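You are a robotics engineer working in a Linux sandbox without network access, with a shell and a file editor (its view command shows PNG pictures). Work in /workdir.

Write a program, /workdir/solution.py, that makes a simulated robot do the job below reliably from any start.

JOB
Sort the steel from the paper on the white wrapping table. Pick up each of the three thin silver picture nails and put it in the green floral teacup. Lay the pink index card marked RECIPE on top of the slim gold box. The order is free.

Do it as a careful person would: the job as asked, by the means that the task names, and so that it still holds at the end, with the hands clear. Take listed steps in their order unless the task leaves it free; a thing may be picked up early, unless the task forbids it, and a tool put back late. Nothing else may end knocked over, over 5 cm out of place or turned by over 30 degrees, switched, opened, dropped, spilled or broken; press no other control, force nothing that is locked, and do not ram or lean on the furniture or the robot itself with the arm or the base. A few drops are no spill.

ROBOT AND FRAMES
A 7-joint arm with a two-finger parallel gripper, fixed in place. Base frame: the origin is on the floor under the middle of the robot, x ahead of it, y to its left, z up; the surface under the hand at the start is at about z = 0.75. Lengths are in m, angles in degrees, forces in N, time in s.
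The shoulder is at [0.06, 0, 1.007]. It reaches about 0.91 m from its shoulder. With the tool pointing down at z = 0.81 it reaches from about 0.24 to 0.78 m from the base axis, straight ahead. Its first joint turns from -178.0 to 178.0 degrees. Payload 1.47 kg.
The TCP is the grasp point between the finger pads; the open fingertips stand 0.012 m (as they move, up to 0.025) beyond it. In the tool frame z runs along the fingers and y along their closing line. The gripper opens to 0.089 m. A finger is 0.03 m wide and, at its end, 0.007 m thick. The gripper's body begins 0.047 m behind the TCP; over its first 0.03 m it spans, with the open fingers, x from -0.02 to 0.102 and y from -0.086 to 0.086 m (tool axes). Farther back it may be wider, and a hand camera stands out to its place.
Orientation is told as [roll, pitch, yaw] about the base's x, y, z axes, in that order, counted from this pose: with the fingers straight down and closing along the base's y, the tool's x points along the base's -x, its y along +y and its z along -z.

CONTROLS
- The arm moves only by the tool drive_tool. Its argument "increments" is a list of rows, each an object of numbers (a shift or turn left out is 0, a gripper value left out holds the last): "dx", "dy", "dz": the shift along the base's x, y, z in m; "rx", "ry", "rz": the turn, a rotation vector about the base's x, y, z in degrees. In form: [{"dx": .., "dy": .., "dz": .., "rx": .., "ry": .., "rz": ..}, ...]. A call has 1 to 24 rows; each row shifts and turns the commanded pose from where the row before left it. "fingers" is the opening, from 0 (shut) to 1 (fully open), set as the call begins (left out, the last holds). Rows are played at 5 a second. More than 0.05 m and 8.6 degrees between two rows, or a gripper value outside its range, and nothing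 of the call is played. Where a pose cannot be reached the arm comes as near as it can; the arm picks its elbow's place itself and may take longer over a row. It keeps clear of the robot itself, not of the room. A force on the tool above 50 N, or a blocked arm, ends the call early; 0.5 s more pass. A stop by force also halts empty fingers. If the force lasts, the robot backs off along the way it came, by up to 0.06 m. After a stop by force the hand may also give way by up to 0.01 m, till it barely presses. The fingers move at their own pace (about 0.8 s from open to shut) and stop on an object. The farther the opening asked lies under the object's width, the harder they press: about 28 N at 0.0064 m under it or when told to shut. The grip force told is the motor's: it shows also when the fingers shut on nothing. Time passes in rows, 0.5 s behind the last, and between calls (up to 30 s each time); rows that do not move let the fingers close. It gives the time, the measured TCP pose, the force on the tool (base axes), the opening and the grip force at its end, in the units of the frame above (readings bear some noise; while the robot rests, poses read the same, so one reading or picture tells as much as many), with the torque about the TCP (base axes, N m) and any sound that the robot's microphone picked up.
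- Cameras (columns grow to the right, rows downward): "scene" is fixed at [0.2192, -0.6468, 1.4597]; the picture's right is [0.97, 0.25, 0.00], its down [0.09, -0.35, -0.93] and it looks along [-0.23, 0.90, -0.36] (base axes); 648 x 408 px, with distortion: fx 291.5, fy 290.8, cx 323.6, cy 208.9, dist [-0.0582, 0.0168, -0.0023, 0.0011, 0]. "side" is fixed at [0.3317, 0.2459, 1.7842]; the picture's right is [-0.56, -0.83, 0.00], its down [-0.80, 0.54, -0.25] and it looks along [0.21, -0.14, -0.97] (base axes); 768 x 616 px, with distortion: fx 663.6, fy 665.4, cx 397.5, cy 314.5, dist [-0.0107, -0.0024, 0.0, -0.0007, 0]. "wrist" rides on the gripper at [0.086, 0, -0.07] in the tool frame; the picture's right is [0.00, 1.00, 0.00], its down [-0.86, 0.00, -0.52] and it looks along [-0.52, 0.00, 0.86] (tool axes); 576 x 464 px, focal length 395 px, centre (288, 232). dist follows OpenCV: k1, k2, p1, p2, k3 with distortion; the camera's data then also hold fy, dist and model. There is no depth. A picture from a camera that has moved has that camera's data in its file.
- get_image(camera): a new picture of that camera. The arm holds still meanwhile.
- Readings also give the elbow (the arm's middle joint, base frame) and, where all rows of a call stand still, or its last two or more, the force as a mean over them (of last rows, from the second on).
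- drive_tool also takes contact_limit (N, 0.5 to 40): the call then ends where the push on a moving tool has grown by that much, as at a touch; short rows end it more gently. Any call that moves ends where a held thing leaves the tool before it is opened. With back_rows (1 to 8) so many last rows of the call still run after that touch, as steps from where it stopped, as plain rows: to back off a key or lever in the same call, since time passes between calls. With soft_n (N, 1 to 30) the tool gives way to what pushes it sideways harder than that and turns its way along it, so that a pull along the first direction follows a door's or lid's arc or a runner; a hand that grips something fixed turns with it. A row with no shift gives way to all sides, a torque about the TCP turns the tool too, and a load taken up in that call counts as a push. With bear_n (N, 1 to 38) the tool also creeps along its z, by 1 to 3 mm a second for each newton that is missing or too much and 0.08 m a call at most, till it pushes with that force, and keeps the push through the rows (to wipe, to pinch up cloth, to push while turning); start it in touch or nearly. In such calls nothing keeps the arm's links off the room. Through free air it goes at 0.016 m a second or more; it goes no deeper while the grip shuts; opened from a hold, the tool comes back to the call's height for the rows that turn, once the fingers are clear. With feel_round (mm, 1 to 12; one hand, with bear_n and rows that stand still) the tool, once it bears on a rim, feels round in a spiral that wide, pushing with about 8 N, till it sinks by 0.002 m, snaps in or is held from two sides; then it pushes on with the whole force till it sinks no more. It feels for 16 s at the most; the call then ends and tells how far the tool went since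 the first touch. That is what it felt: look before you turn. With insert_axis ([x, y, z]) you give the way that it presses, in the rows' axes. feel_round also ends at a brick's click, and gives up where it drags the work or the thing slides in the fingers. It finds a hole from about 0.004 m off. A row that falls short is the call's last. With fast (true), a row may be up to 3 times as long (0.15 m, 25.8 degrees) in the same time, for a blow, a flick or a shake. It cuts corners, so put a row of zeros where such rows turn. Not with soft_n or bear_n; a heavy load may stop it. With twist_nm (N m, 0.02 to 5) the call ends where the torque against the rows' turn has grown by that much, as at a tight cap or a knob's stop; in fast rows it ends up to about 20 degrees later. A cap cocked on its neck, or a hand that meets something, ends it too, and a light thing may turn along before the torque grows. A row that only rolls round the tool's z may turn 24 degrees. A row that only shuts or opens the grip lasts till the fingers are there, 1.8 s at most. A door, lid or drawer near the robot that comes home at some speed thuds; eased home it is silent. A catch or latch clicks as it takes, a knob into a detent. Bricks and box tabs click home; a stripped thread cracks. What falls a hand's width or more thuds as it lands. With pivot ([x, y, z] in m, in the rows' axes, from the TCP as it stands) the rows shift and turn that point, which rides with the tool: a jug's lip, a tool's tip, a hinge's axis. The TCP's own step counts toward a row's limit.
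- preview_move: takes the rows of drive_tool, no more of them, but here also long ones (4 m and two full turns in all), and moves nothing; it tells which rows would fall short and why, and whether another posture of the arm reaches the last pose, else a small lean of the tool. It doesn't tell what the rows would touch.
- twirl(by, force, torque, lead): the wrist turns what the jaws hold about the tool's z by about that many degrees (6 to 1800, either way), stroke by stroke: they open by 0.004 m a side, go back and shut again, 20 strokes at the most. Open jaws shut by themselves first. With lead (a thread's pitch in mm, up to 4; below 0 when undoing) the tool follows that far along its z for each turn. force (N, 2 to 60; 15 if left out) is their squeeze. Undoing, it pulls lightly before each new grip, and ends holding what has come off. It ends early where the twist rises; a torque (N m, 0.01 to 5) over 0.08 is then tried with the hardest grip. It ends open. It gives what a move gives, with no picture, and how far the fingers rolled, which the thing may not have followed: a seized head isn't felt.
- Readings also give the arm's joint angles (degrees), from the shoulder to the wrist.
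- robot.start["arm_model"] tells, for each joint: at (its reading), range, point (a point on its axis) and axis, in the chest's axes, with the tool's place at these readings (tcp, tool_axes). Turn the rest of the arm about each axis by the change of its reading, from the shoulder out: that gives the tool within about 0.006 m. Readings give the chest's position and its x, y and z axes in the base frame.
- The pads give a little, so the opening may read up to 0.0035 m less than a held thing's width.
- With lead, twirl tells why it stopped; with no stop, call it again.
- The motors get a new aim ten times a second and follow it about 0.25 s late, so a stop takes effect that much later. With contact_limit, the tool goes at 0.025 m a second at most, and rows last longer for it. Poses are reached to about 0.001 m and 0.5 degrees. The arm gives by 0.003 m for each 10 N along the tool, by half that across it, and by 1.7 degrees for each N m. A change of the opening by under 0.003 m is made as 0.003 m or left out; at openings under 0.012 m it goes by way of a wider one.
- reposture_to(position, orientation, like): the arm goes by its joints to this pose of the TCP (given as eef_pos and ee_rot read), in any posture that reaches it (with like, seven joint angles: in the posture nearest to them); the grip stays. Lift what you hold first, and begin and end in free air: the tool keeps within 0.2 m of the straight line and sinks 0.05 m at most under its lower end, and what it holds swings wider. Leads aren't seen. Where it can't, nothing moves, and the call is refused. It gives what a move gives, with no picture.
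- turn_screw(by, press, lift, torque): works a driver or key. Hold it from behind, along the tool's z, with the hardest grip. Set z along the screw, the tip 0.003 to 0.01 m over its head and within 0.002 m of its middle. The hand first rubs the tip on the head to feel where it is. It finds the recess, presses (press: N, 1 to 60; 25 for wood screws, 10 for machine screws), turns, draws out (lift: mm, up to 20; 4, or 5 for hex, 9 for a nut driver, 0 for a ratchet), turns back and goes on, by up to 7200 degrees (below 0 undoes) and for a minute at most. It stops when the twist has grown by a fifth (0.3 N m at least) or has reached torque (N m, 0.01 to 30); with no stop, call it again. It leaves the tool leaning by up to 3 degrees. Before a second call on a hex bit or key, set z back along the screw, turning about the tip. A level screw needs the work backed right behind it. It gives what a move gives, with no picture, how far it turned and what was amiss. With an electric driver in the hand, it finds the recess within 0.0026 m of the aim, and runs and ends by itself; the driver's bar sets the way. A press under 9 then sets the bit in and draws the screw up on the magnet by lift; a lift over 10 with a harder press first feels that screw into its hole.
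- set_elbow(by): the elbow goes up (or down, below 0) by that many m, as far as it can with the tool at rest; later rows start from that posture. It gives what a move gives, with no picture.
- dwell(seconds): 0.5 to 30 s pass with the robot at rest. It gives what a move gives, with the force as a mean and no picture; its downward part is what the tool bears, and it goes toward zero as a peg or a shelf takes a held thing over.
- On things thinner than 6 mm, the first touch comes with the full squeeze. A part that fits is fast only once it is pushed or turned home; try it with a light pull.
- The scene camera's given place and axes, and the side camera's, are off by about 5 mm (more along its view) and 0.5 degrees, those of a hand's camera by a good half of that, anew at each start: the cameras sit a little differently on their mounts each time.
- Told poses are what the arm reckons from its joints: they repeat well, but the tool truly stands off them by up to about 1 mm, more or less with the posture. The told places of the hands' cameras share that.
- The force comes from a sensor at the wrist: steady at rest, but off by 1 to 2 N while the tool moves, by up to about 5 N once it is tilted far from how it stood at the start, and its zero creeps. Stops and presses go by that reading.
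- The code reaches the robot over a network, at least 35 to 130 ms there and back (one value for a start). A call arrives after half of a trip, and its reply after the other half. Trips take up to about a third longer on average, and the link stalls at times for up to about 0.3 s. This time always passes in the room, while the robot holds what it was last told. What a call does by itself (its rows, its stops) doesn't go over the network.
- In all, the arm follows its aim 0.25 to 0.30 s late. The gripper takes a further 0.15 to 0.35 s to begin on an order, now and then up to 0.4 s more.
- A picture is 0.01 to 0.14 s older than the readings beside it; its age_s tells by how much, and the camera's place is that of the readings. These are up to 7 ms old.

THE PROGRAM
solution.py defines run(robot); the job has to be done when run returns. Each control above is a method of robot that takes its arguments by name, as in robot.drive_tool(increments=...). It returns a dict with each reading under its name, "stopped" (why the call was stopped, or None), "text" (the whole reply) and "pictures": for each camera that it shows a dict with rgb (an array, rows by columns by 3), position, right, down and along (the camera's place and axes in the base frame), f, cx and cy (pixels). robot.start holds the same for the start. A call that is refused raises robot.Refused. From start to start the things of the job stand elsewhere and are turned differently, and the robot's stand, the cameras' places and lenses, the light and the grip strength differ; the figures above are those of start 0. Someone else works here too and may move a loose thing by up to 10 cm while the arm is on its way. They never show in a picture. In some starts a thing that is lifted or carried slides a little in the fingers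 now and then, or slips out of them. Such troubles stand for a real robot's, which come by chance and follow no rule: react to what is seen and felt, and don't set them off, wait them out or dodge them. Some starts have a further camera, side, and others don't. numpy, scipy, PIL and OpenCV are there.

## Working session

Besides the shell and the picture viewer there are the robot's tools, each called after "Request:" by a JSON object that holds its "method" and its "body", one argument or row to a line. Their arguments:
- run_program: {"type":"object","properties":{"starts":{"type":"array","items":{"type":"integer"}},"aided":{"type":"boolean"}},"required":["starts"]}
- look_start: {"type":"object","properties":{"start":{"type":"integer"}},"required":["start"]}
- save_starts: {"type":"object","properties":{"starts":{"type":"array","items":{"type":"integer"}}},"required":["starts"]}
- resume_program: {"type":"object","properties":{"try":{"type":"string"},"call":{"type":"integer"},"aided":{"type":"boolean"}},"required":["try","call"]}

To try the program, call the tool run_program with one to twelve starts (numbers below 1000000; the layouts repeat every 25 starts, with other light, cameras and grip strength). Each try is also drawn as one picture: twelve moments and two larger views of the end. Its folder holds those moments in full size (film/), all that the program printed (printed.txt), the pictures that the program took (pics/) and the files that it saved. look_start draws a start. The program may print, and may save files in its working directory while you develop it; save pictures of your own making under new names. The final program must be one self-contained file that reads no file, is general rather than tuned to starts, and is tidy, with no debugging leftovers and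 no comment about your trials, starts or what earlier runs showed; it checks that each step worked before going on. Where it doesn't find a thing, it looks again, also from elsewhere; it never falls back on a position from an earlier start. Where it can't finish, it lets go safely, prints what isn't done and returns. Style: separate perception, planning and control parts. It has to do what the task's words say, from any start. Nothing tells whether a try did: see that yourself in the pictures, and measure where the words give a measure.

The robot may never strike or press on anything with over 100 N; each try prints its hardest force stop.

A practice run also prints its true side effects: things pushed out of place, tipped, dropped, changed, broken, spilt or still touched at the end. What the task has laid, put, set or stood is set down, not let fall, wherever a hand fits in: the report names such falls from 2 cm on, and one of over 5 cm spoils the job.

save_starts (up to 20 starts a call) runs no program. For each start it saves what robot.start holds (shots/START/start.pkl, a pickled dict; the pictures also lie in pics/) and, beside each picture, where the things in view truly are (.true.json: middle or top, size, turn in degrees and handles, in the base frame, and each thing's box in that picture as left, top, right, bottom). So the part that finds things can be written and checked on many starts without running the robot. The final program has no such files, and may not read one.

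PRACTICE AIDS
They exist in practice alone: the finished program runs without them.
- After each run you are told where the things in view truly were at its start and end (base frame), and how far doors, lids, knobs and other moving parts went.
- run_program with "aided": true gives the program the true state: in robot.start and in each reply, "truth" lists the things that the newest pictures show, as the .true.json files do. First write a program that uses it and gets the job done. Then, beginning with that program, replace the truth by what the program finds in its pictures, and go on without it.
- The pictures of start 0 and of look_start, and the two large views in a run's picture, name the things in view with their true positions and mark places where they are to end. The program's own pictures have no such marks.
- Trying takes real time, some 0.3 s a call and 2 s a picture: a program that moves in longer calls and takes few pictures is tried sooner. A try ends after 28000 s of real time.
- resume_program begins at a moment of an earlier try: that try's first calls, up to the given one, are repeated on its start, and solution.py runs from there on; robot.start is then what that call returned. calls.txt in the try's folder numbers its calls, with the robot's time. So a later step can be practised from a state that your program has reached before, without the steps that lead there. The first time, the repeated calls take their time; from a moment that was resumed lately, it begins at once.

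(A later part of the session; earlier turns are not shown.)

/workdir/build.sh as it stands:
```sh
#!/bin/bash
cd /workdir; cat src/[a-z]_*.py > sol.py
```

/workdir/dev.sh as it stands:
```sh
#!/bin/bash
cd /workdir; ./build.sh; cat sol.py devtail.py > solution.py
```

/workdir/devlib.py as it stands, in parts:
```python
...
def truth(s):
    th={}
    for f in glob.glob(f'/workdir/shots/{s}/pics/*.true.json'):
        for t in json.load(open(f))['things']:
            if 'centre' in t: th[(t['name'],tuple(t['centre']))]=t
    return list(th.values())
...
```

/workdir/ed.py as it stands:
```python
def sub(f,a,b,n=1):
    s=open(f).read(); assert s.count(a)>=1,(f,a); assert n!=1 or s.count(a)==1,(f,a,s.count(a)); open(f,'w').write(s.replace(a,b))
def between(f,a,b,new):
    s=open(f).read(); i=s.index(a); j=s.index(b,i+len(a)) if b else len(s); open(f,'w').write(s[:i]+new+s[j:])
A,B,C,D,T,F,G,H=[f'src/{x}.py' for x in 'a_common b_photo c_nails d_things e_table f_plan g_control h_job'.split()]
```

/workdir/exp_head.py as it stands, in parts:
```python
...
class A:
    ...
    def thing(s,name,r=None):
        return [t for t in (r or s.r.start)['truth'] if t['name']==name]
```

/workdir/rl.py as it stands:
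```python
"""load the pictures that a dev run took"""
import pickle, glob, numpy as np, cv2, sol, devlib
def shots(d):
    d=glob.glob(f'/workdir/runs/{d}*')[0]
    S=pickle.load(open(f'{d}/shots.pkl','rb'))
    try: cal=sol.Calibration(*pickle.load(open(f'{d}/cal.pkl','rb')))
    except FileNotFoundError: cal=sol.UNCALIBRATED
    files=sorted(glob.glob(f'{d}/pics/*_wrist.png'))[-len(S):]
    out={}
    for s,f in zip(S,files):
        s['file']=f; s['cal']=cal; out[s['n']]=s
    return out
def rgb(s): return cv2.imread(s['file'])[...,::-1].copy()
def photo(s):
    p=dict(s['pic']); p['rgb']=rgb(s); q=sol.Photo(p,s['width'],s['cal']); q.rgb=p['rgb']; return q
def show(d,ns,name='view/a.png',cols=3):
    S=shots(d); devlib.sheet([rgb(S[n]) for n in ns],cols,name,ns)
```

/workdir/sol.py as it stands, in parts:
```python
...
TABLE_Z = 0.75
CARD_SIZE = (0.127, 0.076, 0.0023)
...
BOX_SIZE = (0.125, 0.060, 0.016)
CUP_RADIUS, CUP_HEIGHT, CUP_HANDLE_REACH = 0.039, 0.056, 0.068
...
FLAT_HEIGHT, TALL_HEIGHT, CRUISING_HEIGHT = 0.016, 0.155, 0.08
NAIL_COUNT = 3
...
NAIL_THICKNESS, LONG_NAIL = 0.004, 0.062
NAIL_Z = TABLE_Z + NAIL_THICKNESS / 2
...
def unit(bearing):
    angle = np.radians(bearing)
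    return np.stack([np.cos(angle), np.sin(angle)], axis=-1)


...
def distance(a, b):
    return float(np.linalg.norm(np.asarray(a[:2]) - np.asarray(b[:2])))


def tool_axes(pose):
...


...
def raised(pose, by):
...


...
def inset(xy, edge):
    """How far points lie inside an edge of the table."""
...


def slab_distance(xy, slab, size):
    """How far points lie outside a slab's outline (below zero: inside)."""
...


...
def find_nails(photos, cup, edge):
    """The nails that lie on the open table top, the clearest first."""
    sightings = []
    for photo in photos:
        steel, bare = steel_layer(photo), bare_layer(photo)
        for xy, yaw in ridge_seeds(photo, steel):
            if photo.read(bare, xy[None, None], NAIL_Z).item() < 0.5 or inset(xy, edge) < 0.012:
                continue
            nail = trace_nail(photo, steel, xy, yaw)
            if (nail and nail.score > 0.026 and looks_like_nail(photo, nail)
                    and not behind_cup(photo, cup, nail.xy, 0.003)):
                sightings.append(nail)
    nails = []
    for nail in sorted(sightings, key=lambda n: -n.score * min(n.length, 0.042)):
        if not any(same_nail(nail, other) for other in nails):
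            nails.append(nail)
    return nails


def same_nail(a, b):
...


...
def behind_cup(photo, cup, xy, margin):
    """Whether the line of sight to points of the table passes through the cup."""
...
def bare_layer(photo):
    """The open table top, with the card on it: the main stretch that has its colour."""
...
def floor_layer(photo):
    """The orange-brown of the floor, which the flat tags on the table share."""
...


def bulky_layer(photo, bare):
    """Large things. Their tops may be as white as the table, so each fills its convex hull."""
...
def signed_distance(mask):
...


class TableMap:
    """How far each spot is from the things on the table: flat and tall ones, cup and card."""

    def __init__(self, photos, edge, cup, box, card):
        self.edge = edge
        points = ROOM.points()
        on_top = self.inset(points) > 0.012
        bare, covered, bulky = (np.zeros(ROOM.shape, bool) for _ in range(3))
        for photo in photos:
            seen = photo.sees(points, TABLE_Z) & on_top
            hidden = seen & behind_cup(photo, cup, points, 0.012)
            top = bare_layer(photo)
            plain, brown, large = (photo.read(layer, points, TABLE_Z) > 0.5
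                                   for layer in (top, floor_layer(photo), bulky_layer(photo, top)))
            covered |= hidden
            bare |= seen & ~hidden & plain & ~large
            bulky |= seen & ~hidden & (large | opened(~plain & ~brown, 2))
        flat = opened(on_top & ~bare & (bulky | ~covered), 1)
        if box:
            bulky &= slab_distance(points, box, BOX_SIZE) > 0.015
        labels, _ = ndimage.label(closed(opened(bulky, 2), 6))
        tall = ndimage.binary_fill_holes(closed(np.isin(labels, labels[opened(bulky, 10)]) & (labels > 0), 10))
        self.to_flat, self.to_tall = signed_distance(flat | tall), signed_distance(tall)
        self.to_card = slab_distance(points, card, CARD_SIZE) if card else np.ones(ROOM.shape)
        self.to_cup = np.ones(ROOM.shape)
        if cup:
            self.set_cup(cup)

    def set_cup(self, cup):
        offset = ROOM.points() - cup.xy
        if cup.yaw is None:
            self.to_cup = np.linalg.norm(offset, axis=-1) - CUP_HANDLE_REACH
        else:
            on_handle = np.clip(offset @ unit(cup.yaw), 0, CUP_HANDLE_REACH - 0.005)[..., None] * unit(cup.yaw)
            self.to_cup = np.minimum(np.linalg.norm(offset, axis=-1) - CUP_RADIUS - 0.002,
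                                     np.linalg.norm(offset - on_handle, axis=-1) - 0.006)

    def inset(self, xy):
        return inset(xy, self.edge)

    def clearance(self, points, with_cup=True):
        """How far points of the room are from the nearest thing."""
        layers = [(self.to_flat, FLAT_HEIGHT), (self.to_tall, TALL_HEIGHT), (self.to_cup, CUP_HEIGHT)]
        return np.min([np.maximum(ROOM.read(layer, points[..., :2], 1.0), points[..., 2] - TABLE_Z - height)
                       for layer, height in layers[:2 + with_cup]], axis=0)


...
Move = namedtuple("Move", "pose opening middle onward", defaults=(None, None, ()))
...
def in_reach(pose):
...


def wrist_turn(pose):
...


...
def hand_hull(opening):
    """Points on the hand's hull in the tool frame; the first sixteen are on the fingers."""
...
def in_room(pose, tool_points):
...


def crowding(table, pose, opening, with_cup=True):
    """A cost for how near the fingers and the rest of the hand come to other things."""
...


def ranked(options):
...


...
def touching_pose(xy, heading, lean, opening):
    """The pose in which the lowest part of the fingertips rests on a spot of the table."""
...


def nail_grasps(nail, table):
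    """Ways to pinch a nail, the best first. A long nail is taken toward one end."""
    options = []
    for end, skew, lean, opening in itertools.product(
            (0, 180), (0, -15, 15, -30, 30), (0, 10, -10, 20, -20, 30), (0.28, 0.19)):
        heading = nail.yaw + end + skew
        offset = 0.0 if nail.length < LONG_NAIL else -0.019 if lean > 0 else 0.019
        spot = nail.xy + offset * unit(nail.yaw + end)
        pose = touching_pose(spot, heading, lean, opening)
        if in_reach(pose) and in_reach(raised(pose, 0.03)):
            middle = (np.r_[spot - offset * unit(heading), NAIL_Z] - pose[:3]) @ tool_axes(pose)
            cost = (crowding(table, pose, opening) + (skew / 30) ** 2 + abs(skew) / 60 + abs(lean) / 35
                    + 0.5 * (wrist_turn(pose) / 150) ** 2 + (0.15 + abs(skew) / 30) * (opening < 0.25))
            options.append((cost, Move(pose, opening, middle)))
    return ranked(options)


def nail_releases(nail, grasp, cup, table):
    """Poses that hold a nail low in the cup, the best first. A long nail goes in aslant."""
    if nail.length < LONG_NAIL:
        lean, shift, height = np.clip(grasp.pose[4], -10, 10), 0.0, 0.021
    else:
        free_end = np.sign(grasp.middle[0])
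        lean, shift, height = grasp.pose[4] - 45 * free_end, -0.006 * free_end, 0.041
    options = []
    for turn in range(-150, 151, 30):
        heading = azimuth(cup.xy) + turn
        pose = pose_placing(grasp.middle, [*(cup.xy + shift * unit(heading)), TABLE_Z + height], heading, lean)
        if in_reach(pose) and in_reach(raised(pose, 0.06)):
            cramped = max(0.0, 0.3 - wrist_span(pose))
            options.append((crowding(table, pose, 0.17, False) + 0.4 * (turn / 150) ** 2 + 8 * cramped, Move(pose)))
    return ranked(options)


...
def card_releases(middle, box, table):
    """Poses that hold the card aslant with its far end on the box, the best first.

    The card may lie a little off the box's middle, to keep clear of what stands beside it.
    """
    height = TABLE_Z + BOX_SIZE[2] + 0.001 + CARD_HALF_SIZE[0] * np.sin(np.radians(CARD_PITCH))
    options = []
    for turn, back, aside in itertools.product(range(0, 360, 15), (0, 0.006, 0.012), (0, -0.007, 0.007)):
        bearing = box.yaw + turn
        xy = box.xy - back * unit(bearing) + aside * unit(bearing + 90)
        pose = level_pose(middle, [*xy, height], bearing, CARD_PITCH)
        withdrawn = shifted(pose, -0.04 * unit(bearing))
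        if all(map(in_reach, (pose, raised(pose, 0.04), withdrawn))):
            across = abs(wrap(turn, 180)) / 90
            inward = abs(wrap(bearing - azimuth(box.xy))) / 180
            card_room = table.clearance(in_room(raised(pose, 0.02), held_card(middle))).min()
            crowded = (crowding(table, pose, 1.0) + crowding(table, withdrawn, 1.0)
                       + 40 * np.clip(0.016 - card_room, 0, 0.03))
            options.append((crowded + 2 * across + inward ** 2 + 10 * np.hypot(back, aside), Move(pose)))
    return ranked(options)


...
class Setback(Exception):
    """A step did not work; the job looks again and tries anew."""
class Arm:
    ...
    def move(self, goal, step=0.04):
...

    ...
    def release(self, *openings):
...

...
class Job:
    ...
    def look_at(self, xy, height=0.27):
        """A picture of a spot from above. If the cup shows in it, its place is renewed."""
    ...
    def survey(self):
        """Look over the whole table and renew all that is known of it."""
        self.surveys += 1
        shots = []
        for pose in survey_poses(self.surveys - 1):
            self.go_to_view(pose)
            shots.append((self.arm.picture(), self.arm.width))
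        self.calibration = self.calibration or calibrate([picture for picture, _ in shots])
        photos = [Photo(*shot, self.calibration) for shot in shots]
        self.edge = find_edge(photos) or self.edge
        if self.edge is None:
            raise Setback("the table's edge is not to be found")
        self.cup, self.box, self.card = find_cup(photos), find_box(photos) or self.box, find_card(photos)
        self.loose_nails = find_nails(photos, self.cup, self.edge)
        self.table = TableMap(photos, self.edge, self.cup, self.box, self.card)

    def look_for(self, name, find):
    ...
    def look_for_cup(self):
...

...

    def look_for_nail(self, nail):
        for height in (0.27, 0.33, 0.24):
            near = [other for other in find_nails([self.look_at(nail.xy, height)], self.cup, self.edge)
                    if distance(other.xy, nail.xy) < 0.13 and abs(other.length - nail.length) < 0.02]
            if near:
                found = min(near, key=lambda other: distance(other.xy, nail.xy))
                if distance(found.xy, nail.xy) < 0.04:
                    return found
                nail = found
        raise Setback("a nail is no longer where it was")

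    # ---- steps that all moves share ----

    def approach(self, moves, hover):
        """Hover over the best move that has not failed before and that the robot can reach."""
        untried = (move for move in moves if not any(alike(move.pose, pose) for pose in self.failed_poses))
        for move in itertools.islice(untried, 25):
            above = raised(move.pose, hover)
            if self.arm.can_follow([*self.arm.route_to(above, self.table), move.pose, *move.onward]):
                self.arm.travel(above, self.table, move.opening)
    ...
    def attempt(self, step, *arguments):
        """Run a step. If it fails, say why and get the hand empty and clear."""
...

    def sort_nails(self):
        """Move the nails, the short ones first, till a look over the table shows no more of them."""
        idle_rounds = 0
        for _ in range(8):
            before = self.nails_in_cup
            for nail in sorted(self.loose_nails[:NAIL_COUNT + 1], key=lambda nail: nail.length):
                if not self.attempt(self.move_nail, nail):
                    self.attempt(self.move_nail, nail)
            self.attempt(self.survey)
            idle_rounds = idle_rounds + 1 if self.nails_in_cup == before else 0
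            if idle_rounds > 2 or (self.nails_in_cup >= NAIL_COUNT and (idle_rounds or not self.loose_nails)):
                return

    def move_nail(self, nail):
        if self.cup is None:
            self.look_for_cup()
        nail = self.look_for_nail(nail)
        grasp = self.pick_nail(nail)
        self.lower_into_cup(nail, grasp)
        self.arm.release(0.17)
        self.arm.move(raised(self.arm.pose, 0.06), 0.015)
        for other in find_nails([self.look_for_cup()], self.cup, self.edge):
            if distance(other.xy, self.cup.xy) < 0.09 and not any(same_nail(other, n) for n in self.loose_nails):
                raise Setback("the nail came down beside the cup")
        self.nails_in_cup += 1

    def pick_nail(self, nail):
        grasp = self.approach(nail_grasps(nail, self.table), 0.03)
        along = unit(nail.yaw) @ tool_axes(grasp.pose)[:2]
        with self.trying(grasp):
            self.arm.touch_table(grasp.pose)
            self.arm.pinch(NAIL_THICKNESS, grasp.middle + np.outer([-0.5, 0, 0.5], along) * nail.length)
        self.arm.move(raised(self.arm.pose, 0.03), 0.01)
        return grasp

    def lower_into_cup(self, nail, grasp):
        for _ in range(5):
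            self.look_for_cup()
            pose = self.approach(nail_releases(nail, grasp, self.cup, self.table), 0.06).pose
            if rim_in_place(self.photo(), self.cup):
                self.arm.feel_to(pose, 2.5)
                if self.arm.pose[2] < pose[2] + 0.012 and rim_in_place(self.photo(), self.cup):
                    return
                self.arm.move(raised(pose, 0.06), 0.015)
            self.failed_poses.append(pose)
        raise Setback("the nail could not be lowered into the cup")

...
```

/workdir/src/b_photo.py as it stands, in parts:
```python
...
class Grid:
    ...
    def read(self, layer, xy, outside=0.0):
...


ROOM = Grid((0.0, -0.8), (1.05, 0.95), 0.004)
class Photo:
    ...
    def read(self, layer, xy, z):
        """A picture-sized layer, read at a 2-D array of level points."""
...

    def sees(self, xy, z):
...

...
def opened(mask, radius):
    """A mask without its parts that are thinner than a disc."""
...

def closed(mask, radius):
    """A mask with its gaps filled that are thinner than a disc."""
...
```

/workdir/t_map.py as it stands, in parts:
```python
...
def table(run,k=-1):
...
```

View /workdir/view/a.png

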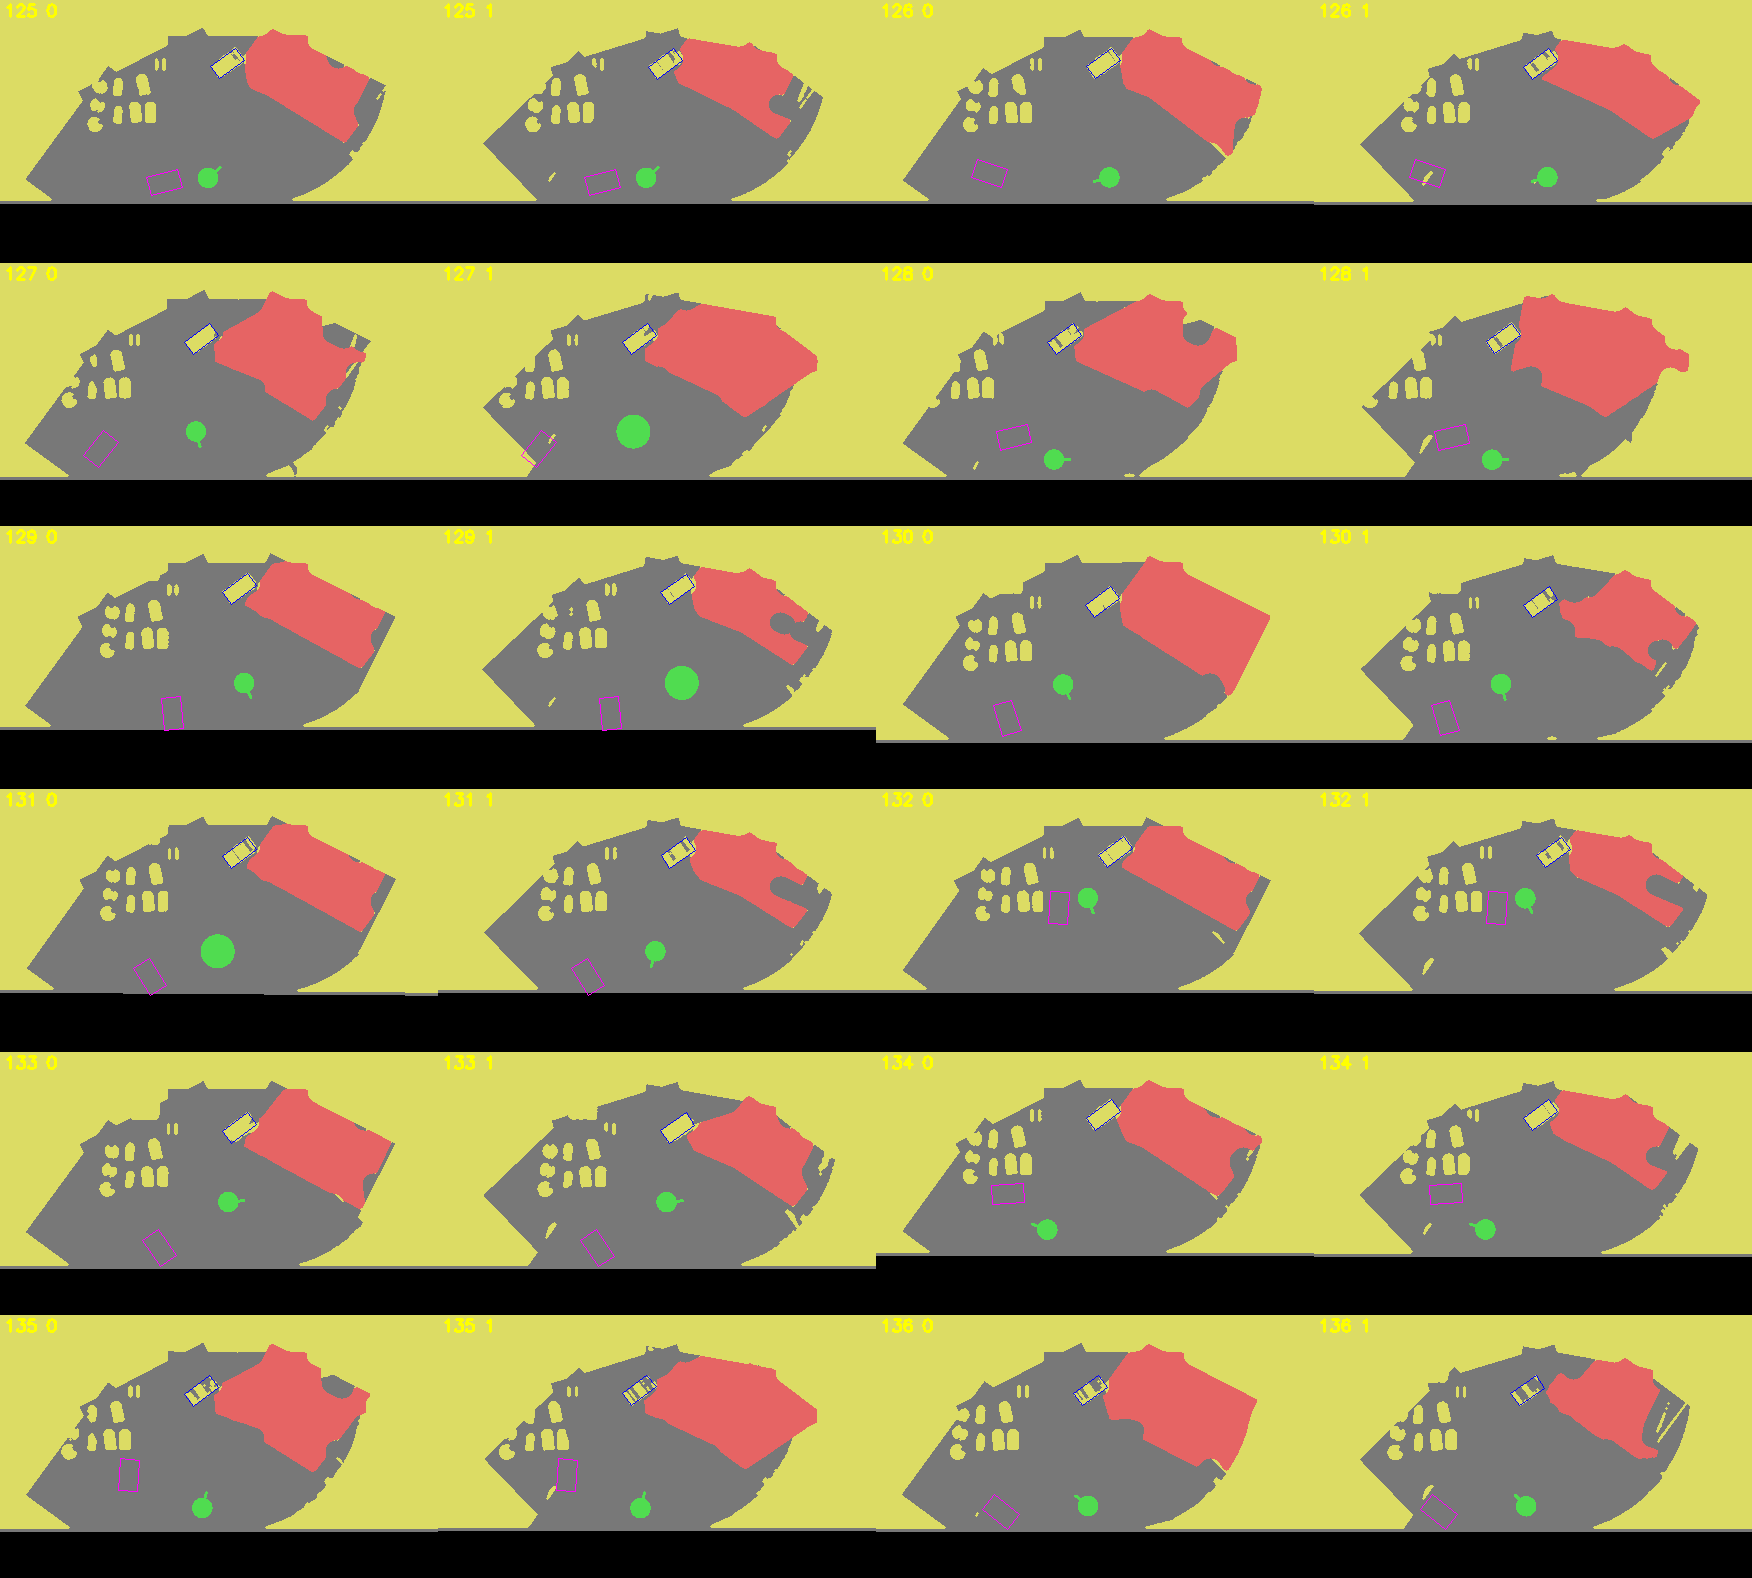

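```bash
cd /workdir; python3 - <<'EOF'
from ed import *
between(T,'class TableMap:','    def inset(self, xy):','''class TableMap:
    """How far each spot is from the things on the table: flat and tall ones, cup and card.

    A spot that no picture shows stays as on the earlier map; without one it counts as taken.
    """

    def __init__(self, photos, edge, cup, box, card, earlier=None):
        self.edge, self.cup = edge, earlier and earlier.cup
        points = ROOM.points()
        on_top = self.inset(points) > 0.012
        known, bare, bulky, near_cup = (np.zeros(ROOM.shape, bool) for _ in range(4))
        for photo in photos:
            in_view = photo.sees(points, TABLE_Z) & on_top
            seen = in_view & ~behind_cup(photo, cup, points, 0.012)
            top = bare_layer(photo)
            plain, brown, large = (photo.read(layer, points, TABLE_Z) > 0.5
                                   for layer in (top, floor_layer(photo), bulky_layer(photo, top)))
            known |= seen
            near_cup |= in_view & ~seen
            bare |= seen & plain & ~large
            bulky |= seen & (large | opened(~plain & ~brown, 2))
        if earlier:
            bare |= ~known & (earlier.to_flat > 0)
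            bulky |= ~known & (earlier.to_tall < 0)
        flat = opened(on_top & ~bare & (bulky | ~near_cup), 1)
        if box:
            bulky &= slab_distance(points, box, BOX_SIZE) > 0.015
        labels, _ = ndimage.label(closed(opened(bulky, 2), 6))
        tall = np.isin(labels, labels[opened(bulky, 10)]) & (labels > 0)
        tall = ndimage.binary_fill_holes(closed(tall, 10))
        self.to_flat, self.to_tall = signed_distance(flat | tall), signed_distance(tall)
        self.to_card = slab_distance(points, card, CARD_SIZE) if card else np.ones(ROOM.shape)
        self.to_cup = np.ones(ROOM.shape)
        if cup or self.cup:
            self.set_cup(cup or self.cup)

    def set_cup(self, cup):
        if cup.yaw is None and self.cup and distance(cup.xy, self.cup.xy) < 0.008:
            cup = cup._replace(yaw=self.cup.yaw)
        self.cup = cup
        offset = ROOM.points() - cup.xy
        if cup.yaw is None:
            self.to_cup = np.linalg.norm(offset, axis=-1) - CUP_HANDLE_REACH
        else:
            along = np.clip(offset @ unit(cup.yaw), 0, CUP_HANDLE_REACH - 0.005)
            to_handle = np.linalg.norm(offset - along[..., None] * unit(cup.yaw), axis=-1) - 0.006
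            self.to_cup = np.minimum(np.linalg.norm(offset, axis=-1) - CUP_RADIUS - 0.002, to_handle)

''')
between(T,'    def clearance(self',None,'''    def cup_clearance(self, points):
        return clearance_over(self.to_cup, CUP_HEIGHT, points)

    def clearance(self, points, with_cup=True):
        """How far points of the room are from the nearest thing."""
        room = np.minimum(clearance_over(self.to_flat, FLAT_HEIGHT, points),
                          clearance_over(self.to_tall, TALL_HEIGHT, points))
        return np.minimum(room, self.cup_clearance(points)) if with_cup else room
''')
sub(T,'class TableMap:','''def clearance_over(distances, height, points):
    return np.maximum(ROOM.read(distances, points[..., :2], 1.0), points[..., 2] - TABLE_Z - height)


class TableMap:''')
sub(C,'behind_cup(photo, cup, nail.xy, 0.003)','behind_cup(photo, cup, nail.xy, 0.014)')
between(F,'def nail_grasps','def nail_releases','''def nail_grasps(nail, table):
    """Ways to pinch a nail without touching the cup, the best first.

    A long nail is taken toward one end; a short one is kept near the middle of the fingers.
    """
    options = []
    for end, skew, lean, opening in itertools.product(
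            (0, 180), (0, -15, 15, -30, 30), (0, 10, -10, 20, -20, 30), (0.28, 0.19)):
        heading = nail.yaw + end + skew
        offset = -0.01 * np.sign(lean) if nail.length < LONG_NAIL else -0.019 if lean > 0 else 0.019
        spot = nail.xy + offset * unit(nail.yaw + end)
        pose = touching_pose(spot, heading, lean, opening)
        clear = table.cup_clearance(in_room(pose, hand_hull(opening))).min() > 0.002
        if clear and in_reach(pose) and in_reach(raised(pose, 0.03)):
            middle = (np.r_[spot - offset * unit(heading), NAIL_Z] - pose[:3]) @ tool_axes(pose)
            cost = (crowding(table, pose, opening) + (skew / 30) ** 2 + abs(skew) / 60 + abs(lean) / 35
                    + 0.5 * (wrist_turn(pose) / 150) ** 2 + (0.15 + abs(skew) / 30) * (opening < 0.25))
            options.append((cost, Move(pose, opening, middle)))
    return ranked(options)


''')
sub(F,'(0, 0.006, 0.012), (0, -0.007, 0.007)','(0.006, 0.012), (0, -0.007, 0.007)')
sub(F,'40 * np.clip(0.016 - card_room, 0, 0.03)','40 * np.clip(0.02 - card_room, 0, 0.03)')
sub(H,'''        self.loose_nails = find_nails(photos, self.cup, self.edge)
        self.table = TableMap(photos, self.edge, self.cup, self.box, self.card)
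''','''        self.table = TableMap(photos, self.edge, self.cup, self.box, self.card, self.table)
        self.loose_nails = self.nails_in(photos)

    def nails_in(self, photos):
        return [nail for nail in find_nails(photos, self.table.cup, self.edge)
                if ROOM.read(self.table.to_tall, nail.xy, 1.0) > -0.03]
''')
between(H,'    def look_for_nail','    # ---- steps that all','''    def look_for_nail(self, nail):
        for height in (0.27, 0.33, 0.24):
            near = [other for other in self.nails_in([self.look_at(nail.xy, height)])
                    if distance(other.xy, nail.xy) < 0.13]
            if near:
                spot, length = nail.xy, nail.length
                nail = min(near, key=lambda other: distance(other.xy, spot) + 2 * abs(other.length - length))
                if distance(nail.xy, spot) < 0.04:
                    return nail
        raise Setback("a nail is no longer where it was")

''')
between(H,'    def sort_nails','    def pick_nail','''    def sort_nails(self):
        """Move the nails till a look over the table shows no more of them."""
        idle_rounds = 0
        for _ in range(8):
            before = self.nails_in_cup
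            for nail in sorted(self.loose_nails[:NAIL_COUNT + 1], key=lambda nail: nail.length):
                if not self.attempt(self.move_nail, nail, idle_rounds > 0):
                    self.attempt(self.move_nail, nail, idle_rounds > 0)
            self.attempt(self.survey)
            idle_rounds = idle_rounds + 1 if self.nails_in_cup == before else 0
            if idle_rounds > 2 or (self.nails_in_cup >= NAIL_COUNT and (idle_rounds or not self.loose_nails)):
                return

    def move_nail(self, nail, in_any_order):
        """Put a nail into the cup. A long one would stand in the way there, so it waits for the others."""
        if self.cup is None:
            self.look_for_cup()
        nail = self.look_for_nail(nail)
        if nail.length >= LONG_NAIL and self.nails_in_cup < NAIL_COUNT - 1 and not in_any_order:
            return
        grasp = self.pick_nail(nail)
        self.lower_into_cup(nail, grasp)
        self.arm.release(0.16)
        self.arm.move(raised(self.arm.pose, 0.06), 0.015)
        for other in self.nails_in([self.look_for_cup()]):
            if distance(other.xy, self.cup.xy) < 0.09 and not any(same_nail(other, n) for n in self.loose_nails):
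                raise Setback("the nail came down beside the cup")
        self.nails_in_cup += 1

''')
sub(H,"if self.arm.pose[2] < pose[2] + 0.012 and rim_in_place","if self.arm.pose[2] < pose[2] + 0.02 and rim_in_place")
EOF
./build.sh; python3 t_map.py 015_start1{25,26,27,28,29,30,31,32,33,34,35,36}; python3 - <<'EOF'
import sys; sys.path.insert(0,'/workdir')
import devlib,numpy as np,sol
for s in range(25):
    T=devlib.truth(s); cup=[t for t in T if 'cup' in t['name']]
    if not cup: continue
    c=np.array(cup[0]['centre'][:2])-.014*sol.unit(cup[0]['yaw'])
    print(s,np.round(c,2),[round(sol.distance(t['centre'],c),3) for t in T if 'nail' in t['name']],end=' | ')
EOF
```

```text
015_start125 [  0.756   0.103   0.83   36.863   0.    -62.   ] back/aside [0.012 0.007]
015_start126 [  0.756   0.106   0.83   37.322   0.    -62.   ] back/aside [0.012 0.007]
015_start127 [  0.71    0.207   0.83   35.385   0.    -62.   ] back/aside [0.012 0.007]
015_start128 [  0.71    0.257   0.83   35.664   0.    -62.   ] back/aside [0.012 0.007]
015_start129 [ 7.430e-01  4.200e-02  8.300e-01  5.129e+01  0.000e+00 -6.200e+01] back/aside [0.012 0.007]
015_start130 [  0.707   0.108   0.83   36.884   0.    -62.   ] back/aside [0.012 0.007]
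015_start131 [ 7.5700e-01  5.4000e-02  8.3000e-01  3.5364e+01  0.0000e+00 -6.2000e+01] back/aside [0.012 0.007]
015_start132 [ 7.5900e-01  5.6000e-02  8.3000e-01  3.6166e+01  0.0000e+00 -6.2000e+01] back/aside [0.012 0.007]
015_start133 [ 7.1300e-01  5.1000e-02  8.3000e-01  3.5024e+01  0.0000e+00 -6.2000e+01] back/aside [0.006 0.007]
015_start134 [  0.758   0.106   0.83   36.806   0.    -62.   ] back/aside [0.012 0.007]
015_start135 [  0.709   0.208   0.83   37.368   0.    -62.   ] back/aside [0.012 0.007]
015_start136 [  0.709   0.156   0.83   35.916   0.    -62.   ] back/aside [0.012 0.007]
0 [0.34 0.12] [0.263, 0.357, 0.198] | 1 [0.34 0.01] [0.313, 0.195, 0.466] | 2 [0.38 0.17] [0.1, 0.158, 0.112] | 3 [0.26 0.24] [0.303, 0.219, 0.228] | 4 [ 0.42 -0.02] [0.138, 0.387, 0.202] | 5 [0.42 0.2 ] [0.344, 0.117, 0.202] | 6 [0.4  0.08] [0.191, 0.306, 0.178] | 7 [0.61 0.1 ] [0.239, 0.099, 0.174] | 8 [0.45 0.04] [0.237, 0.104, 0.107] | 9 [0.34 0.26] [0.135, 0.203, 0.473] | 10 [0.27 0.14] [0.421, 0.221, 0.368] | 11 [0.28 0.1 ] [0.449, 0.385, 0.11] | 12 [0.33 0.03] [0.391, 0.396, 0.292] | 13 [0.35 0.08] [0.156, 0.419, 0.29] | 14 [0.29 0.06] [0.236, 0.404, 0.458] | 15 [0.53 0.27] [0.116, 0.277, 0.171] | 16 [0.35 0.26] [0.126, 0.394, 0.279] | 17 [0.46 0.14] [0.273, 0.185, 0.161] | 18 [ 0.49 -0.29] [0.321, 0.168, 0.285] | 19 [0.41 0.14] [0.253, 0.295, 0.306] | 20 [0.5  0.36] [0.1, 0.237, 0.142] | 21 [0.32 0.15] [0.207, 0.156, 0.144] | 22 [0.37 0.11] [0.32, 0.345, 0.165] | 23 [0.46 0.21] [0.185, 0.104, 0.118] | 24 [0.4  0.23] [0.138, 0.136, 0.114] | 
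```

```bash
cd /workdir; python3 - <<'EOF'
from ed import *
sub(F,'40 * np.clip(0.02 - card_room, 0, 0.03)','40 * np.clip(0.016 - card_room, 0, 0.03)')
sub(F,'crowded + 2 * across','crowded + 4 * across')
EOF
./dev.sh; python3 t_map.py 015_start1{29,33,36}
```

```text
015_start129 [ 7.580e-01  5.400e-02  8.300e-01  3.629e+01  0.000e+00 -6.200e+01] back/aside [0.012 0.007]
015_start133 [ 7.1300e-01  5.1000e-02  8.3000e-01  3.5024e+01  0.0000e+00 -6.2000e+01] back/aside [0.006 0.007]
015_start136 [  0.709   0.156   0.83   35.916   0.    -62.   ] back/aside [0.012 0.007]
```

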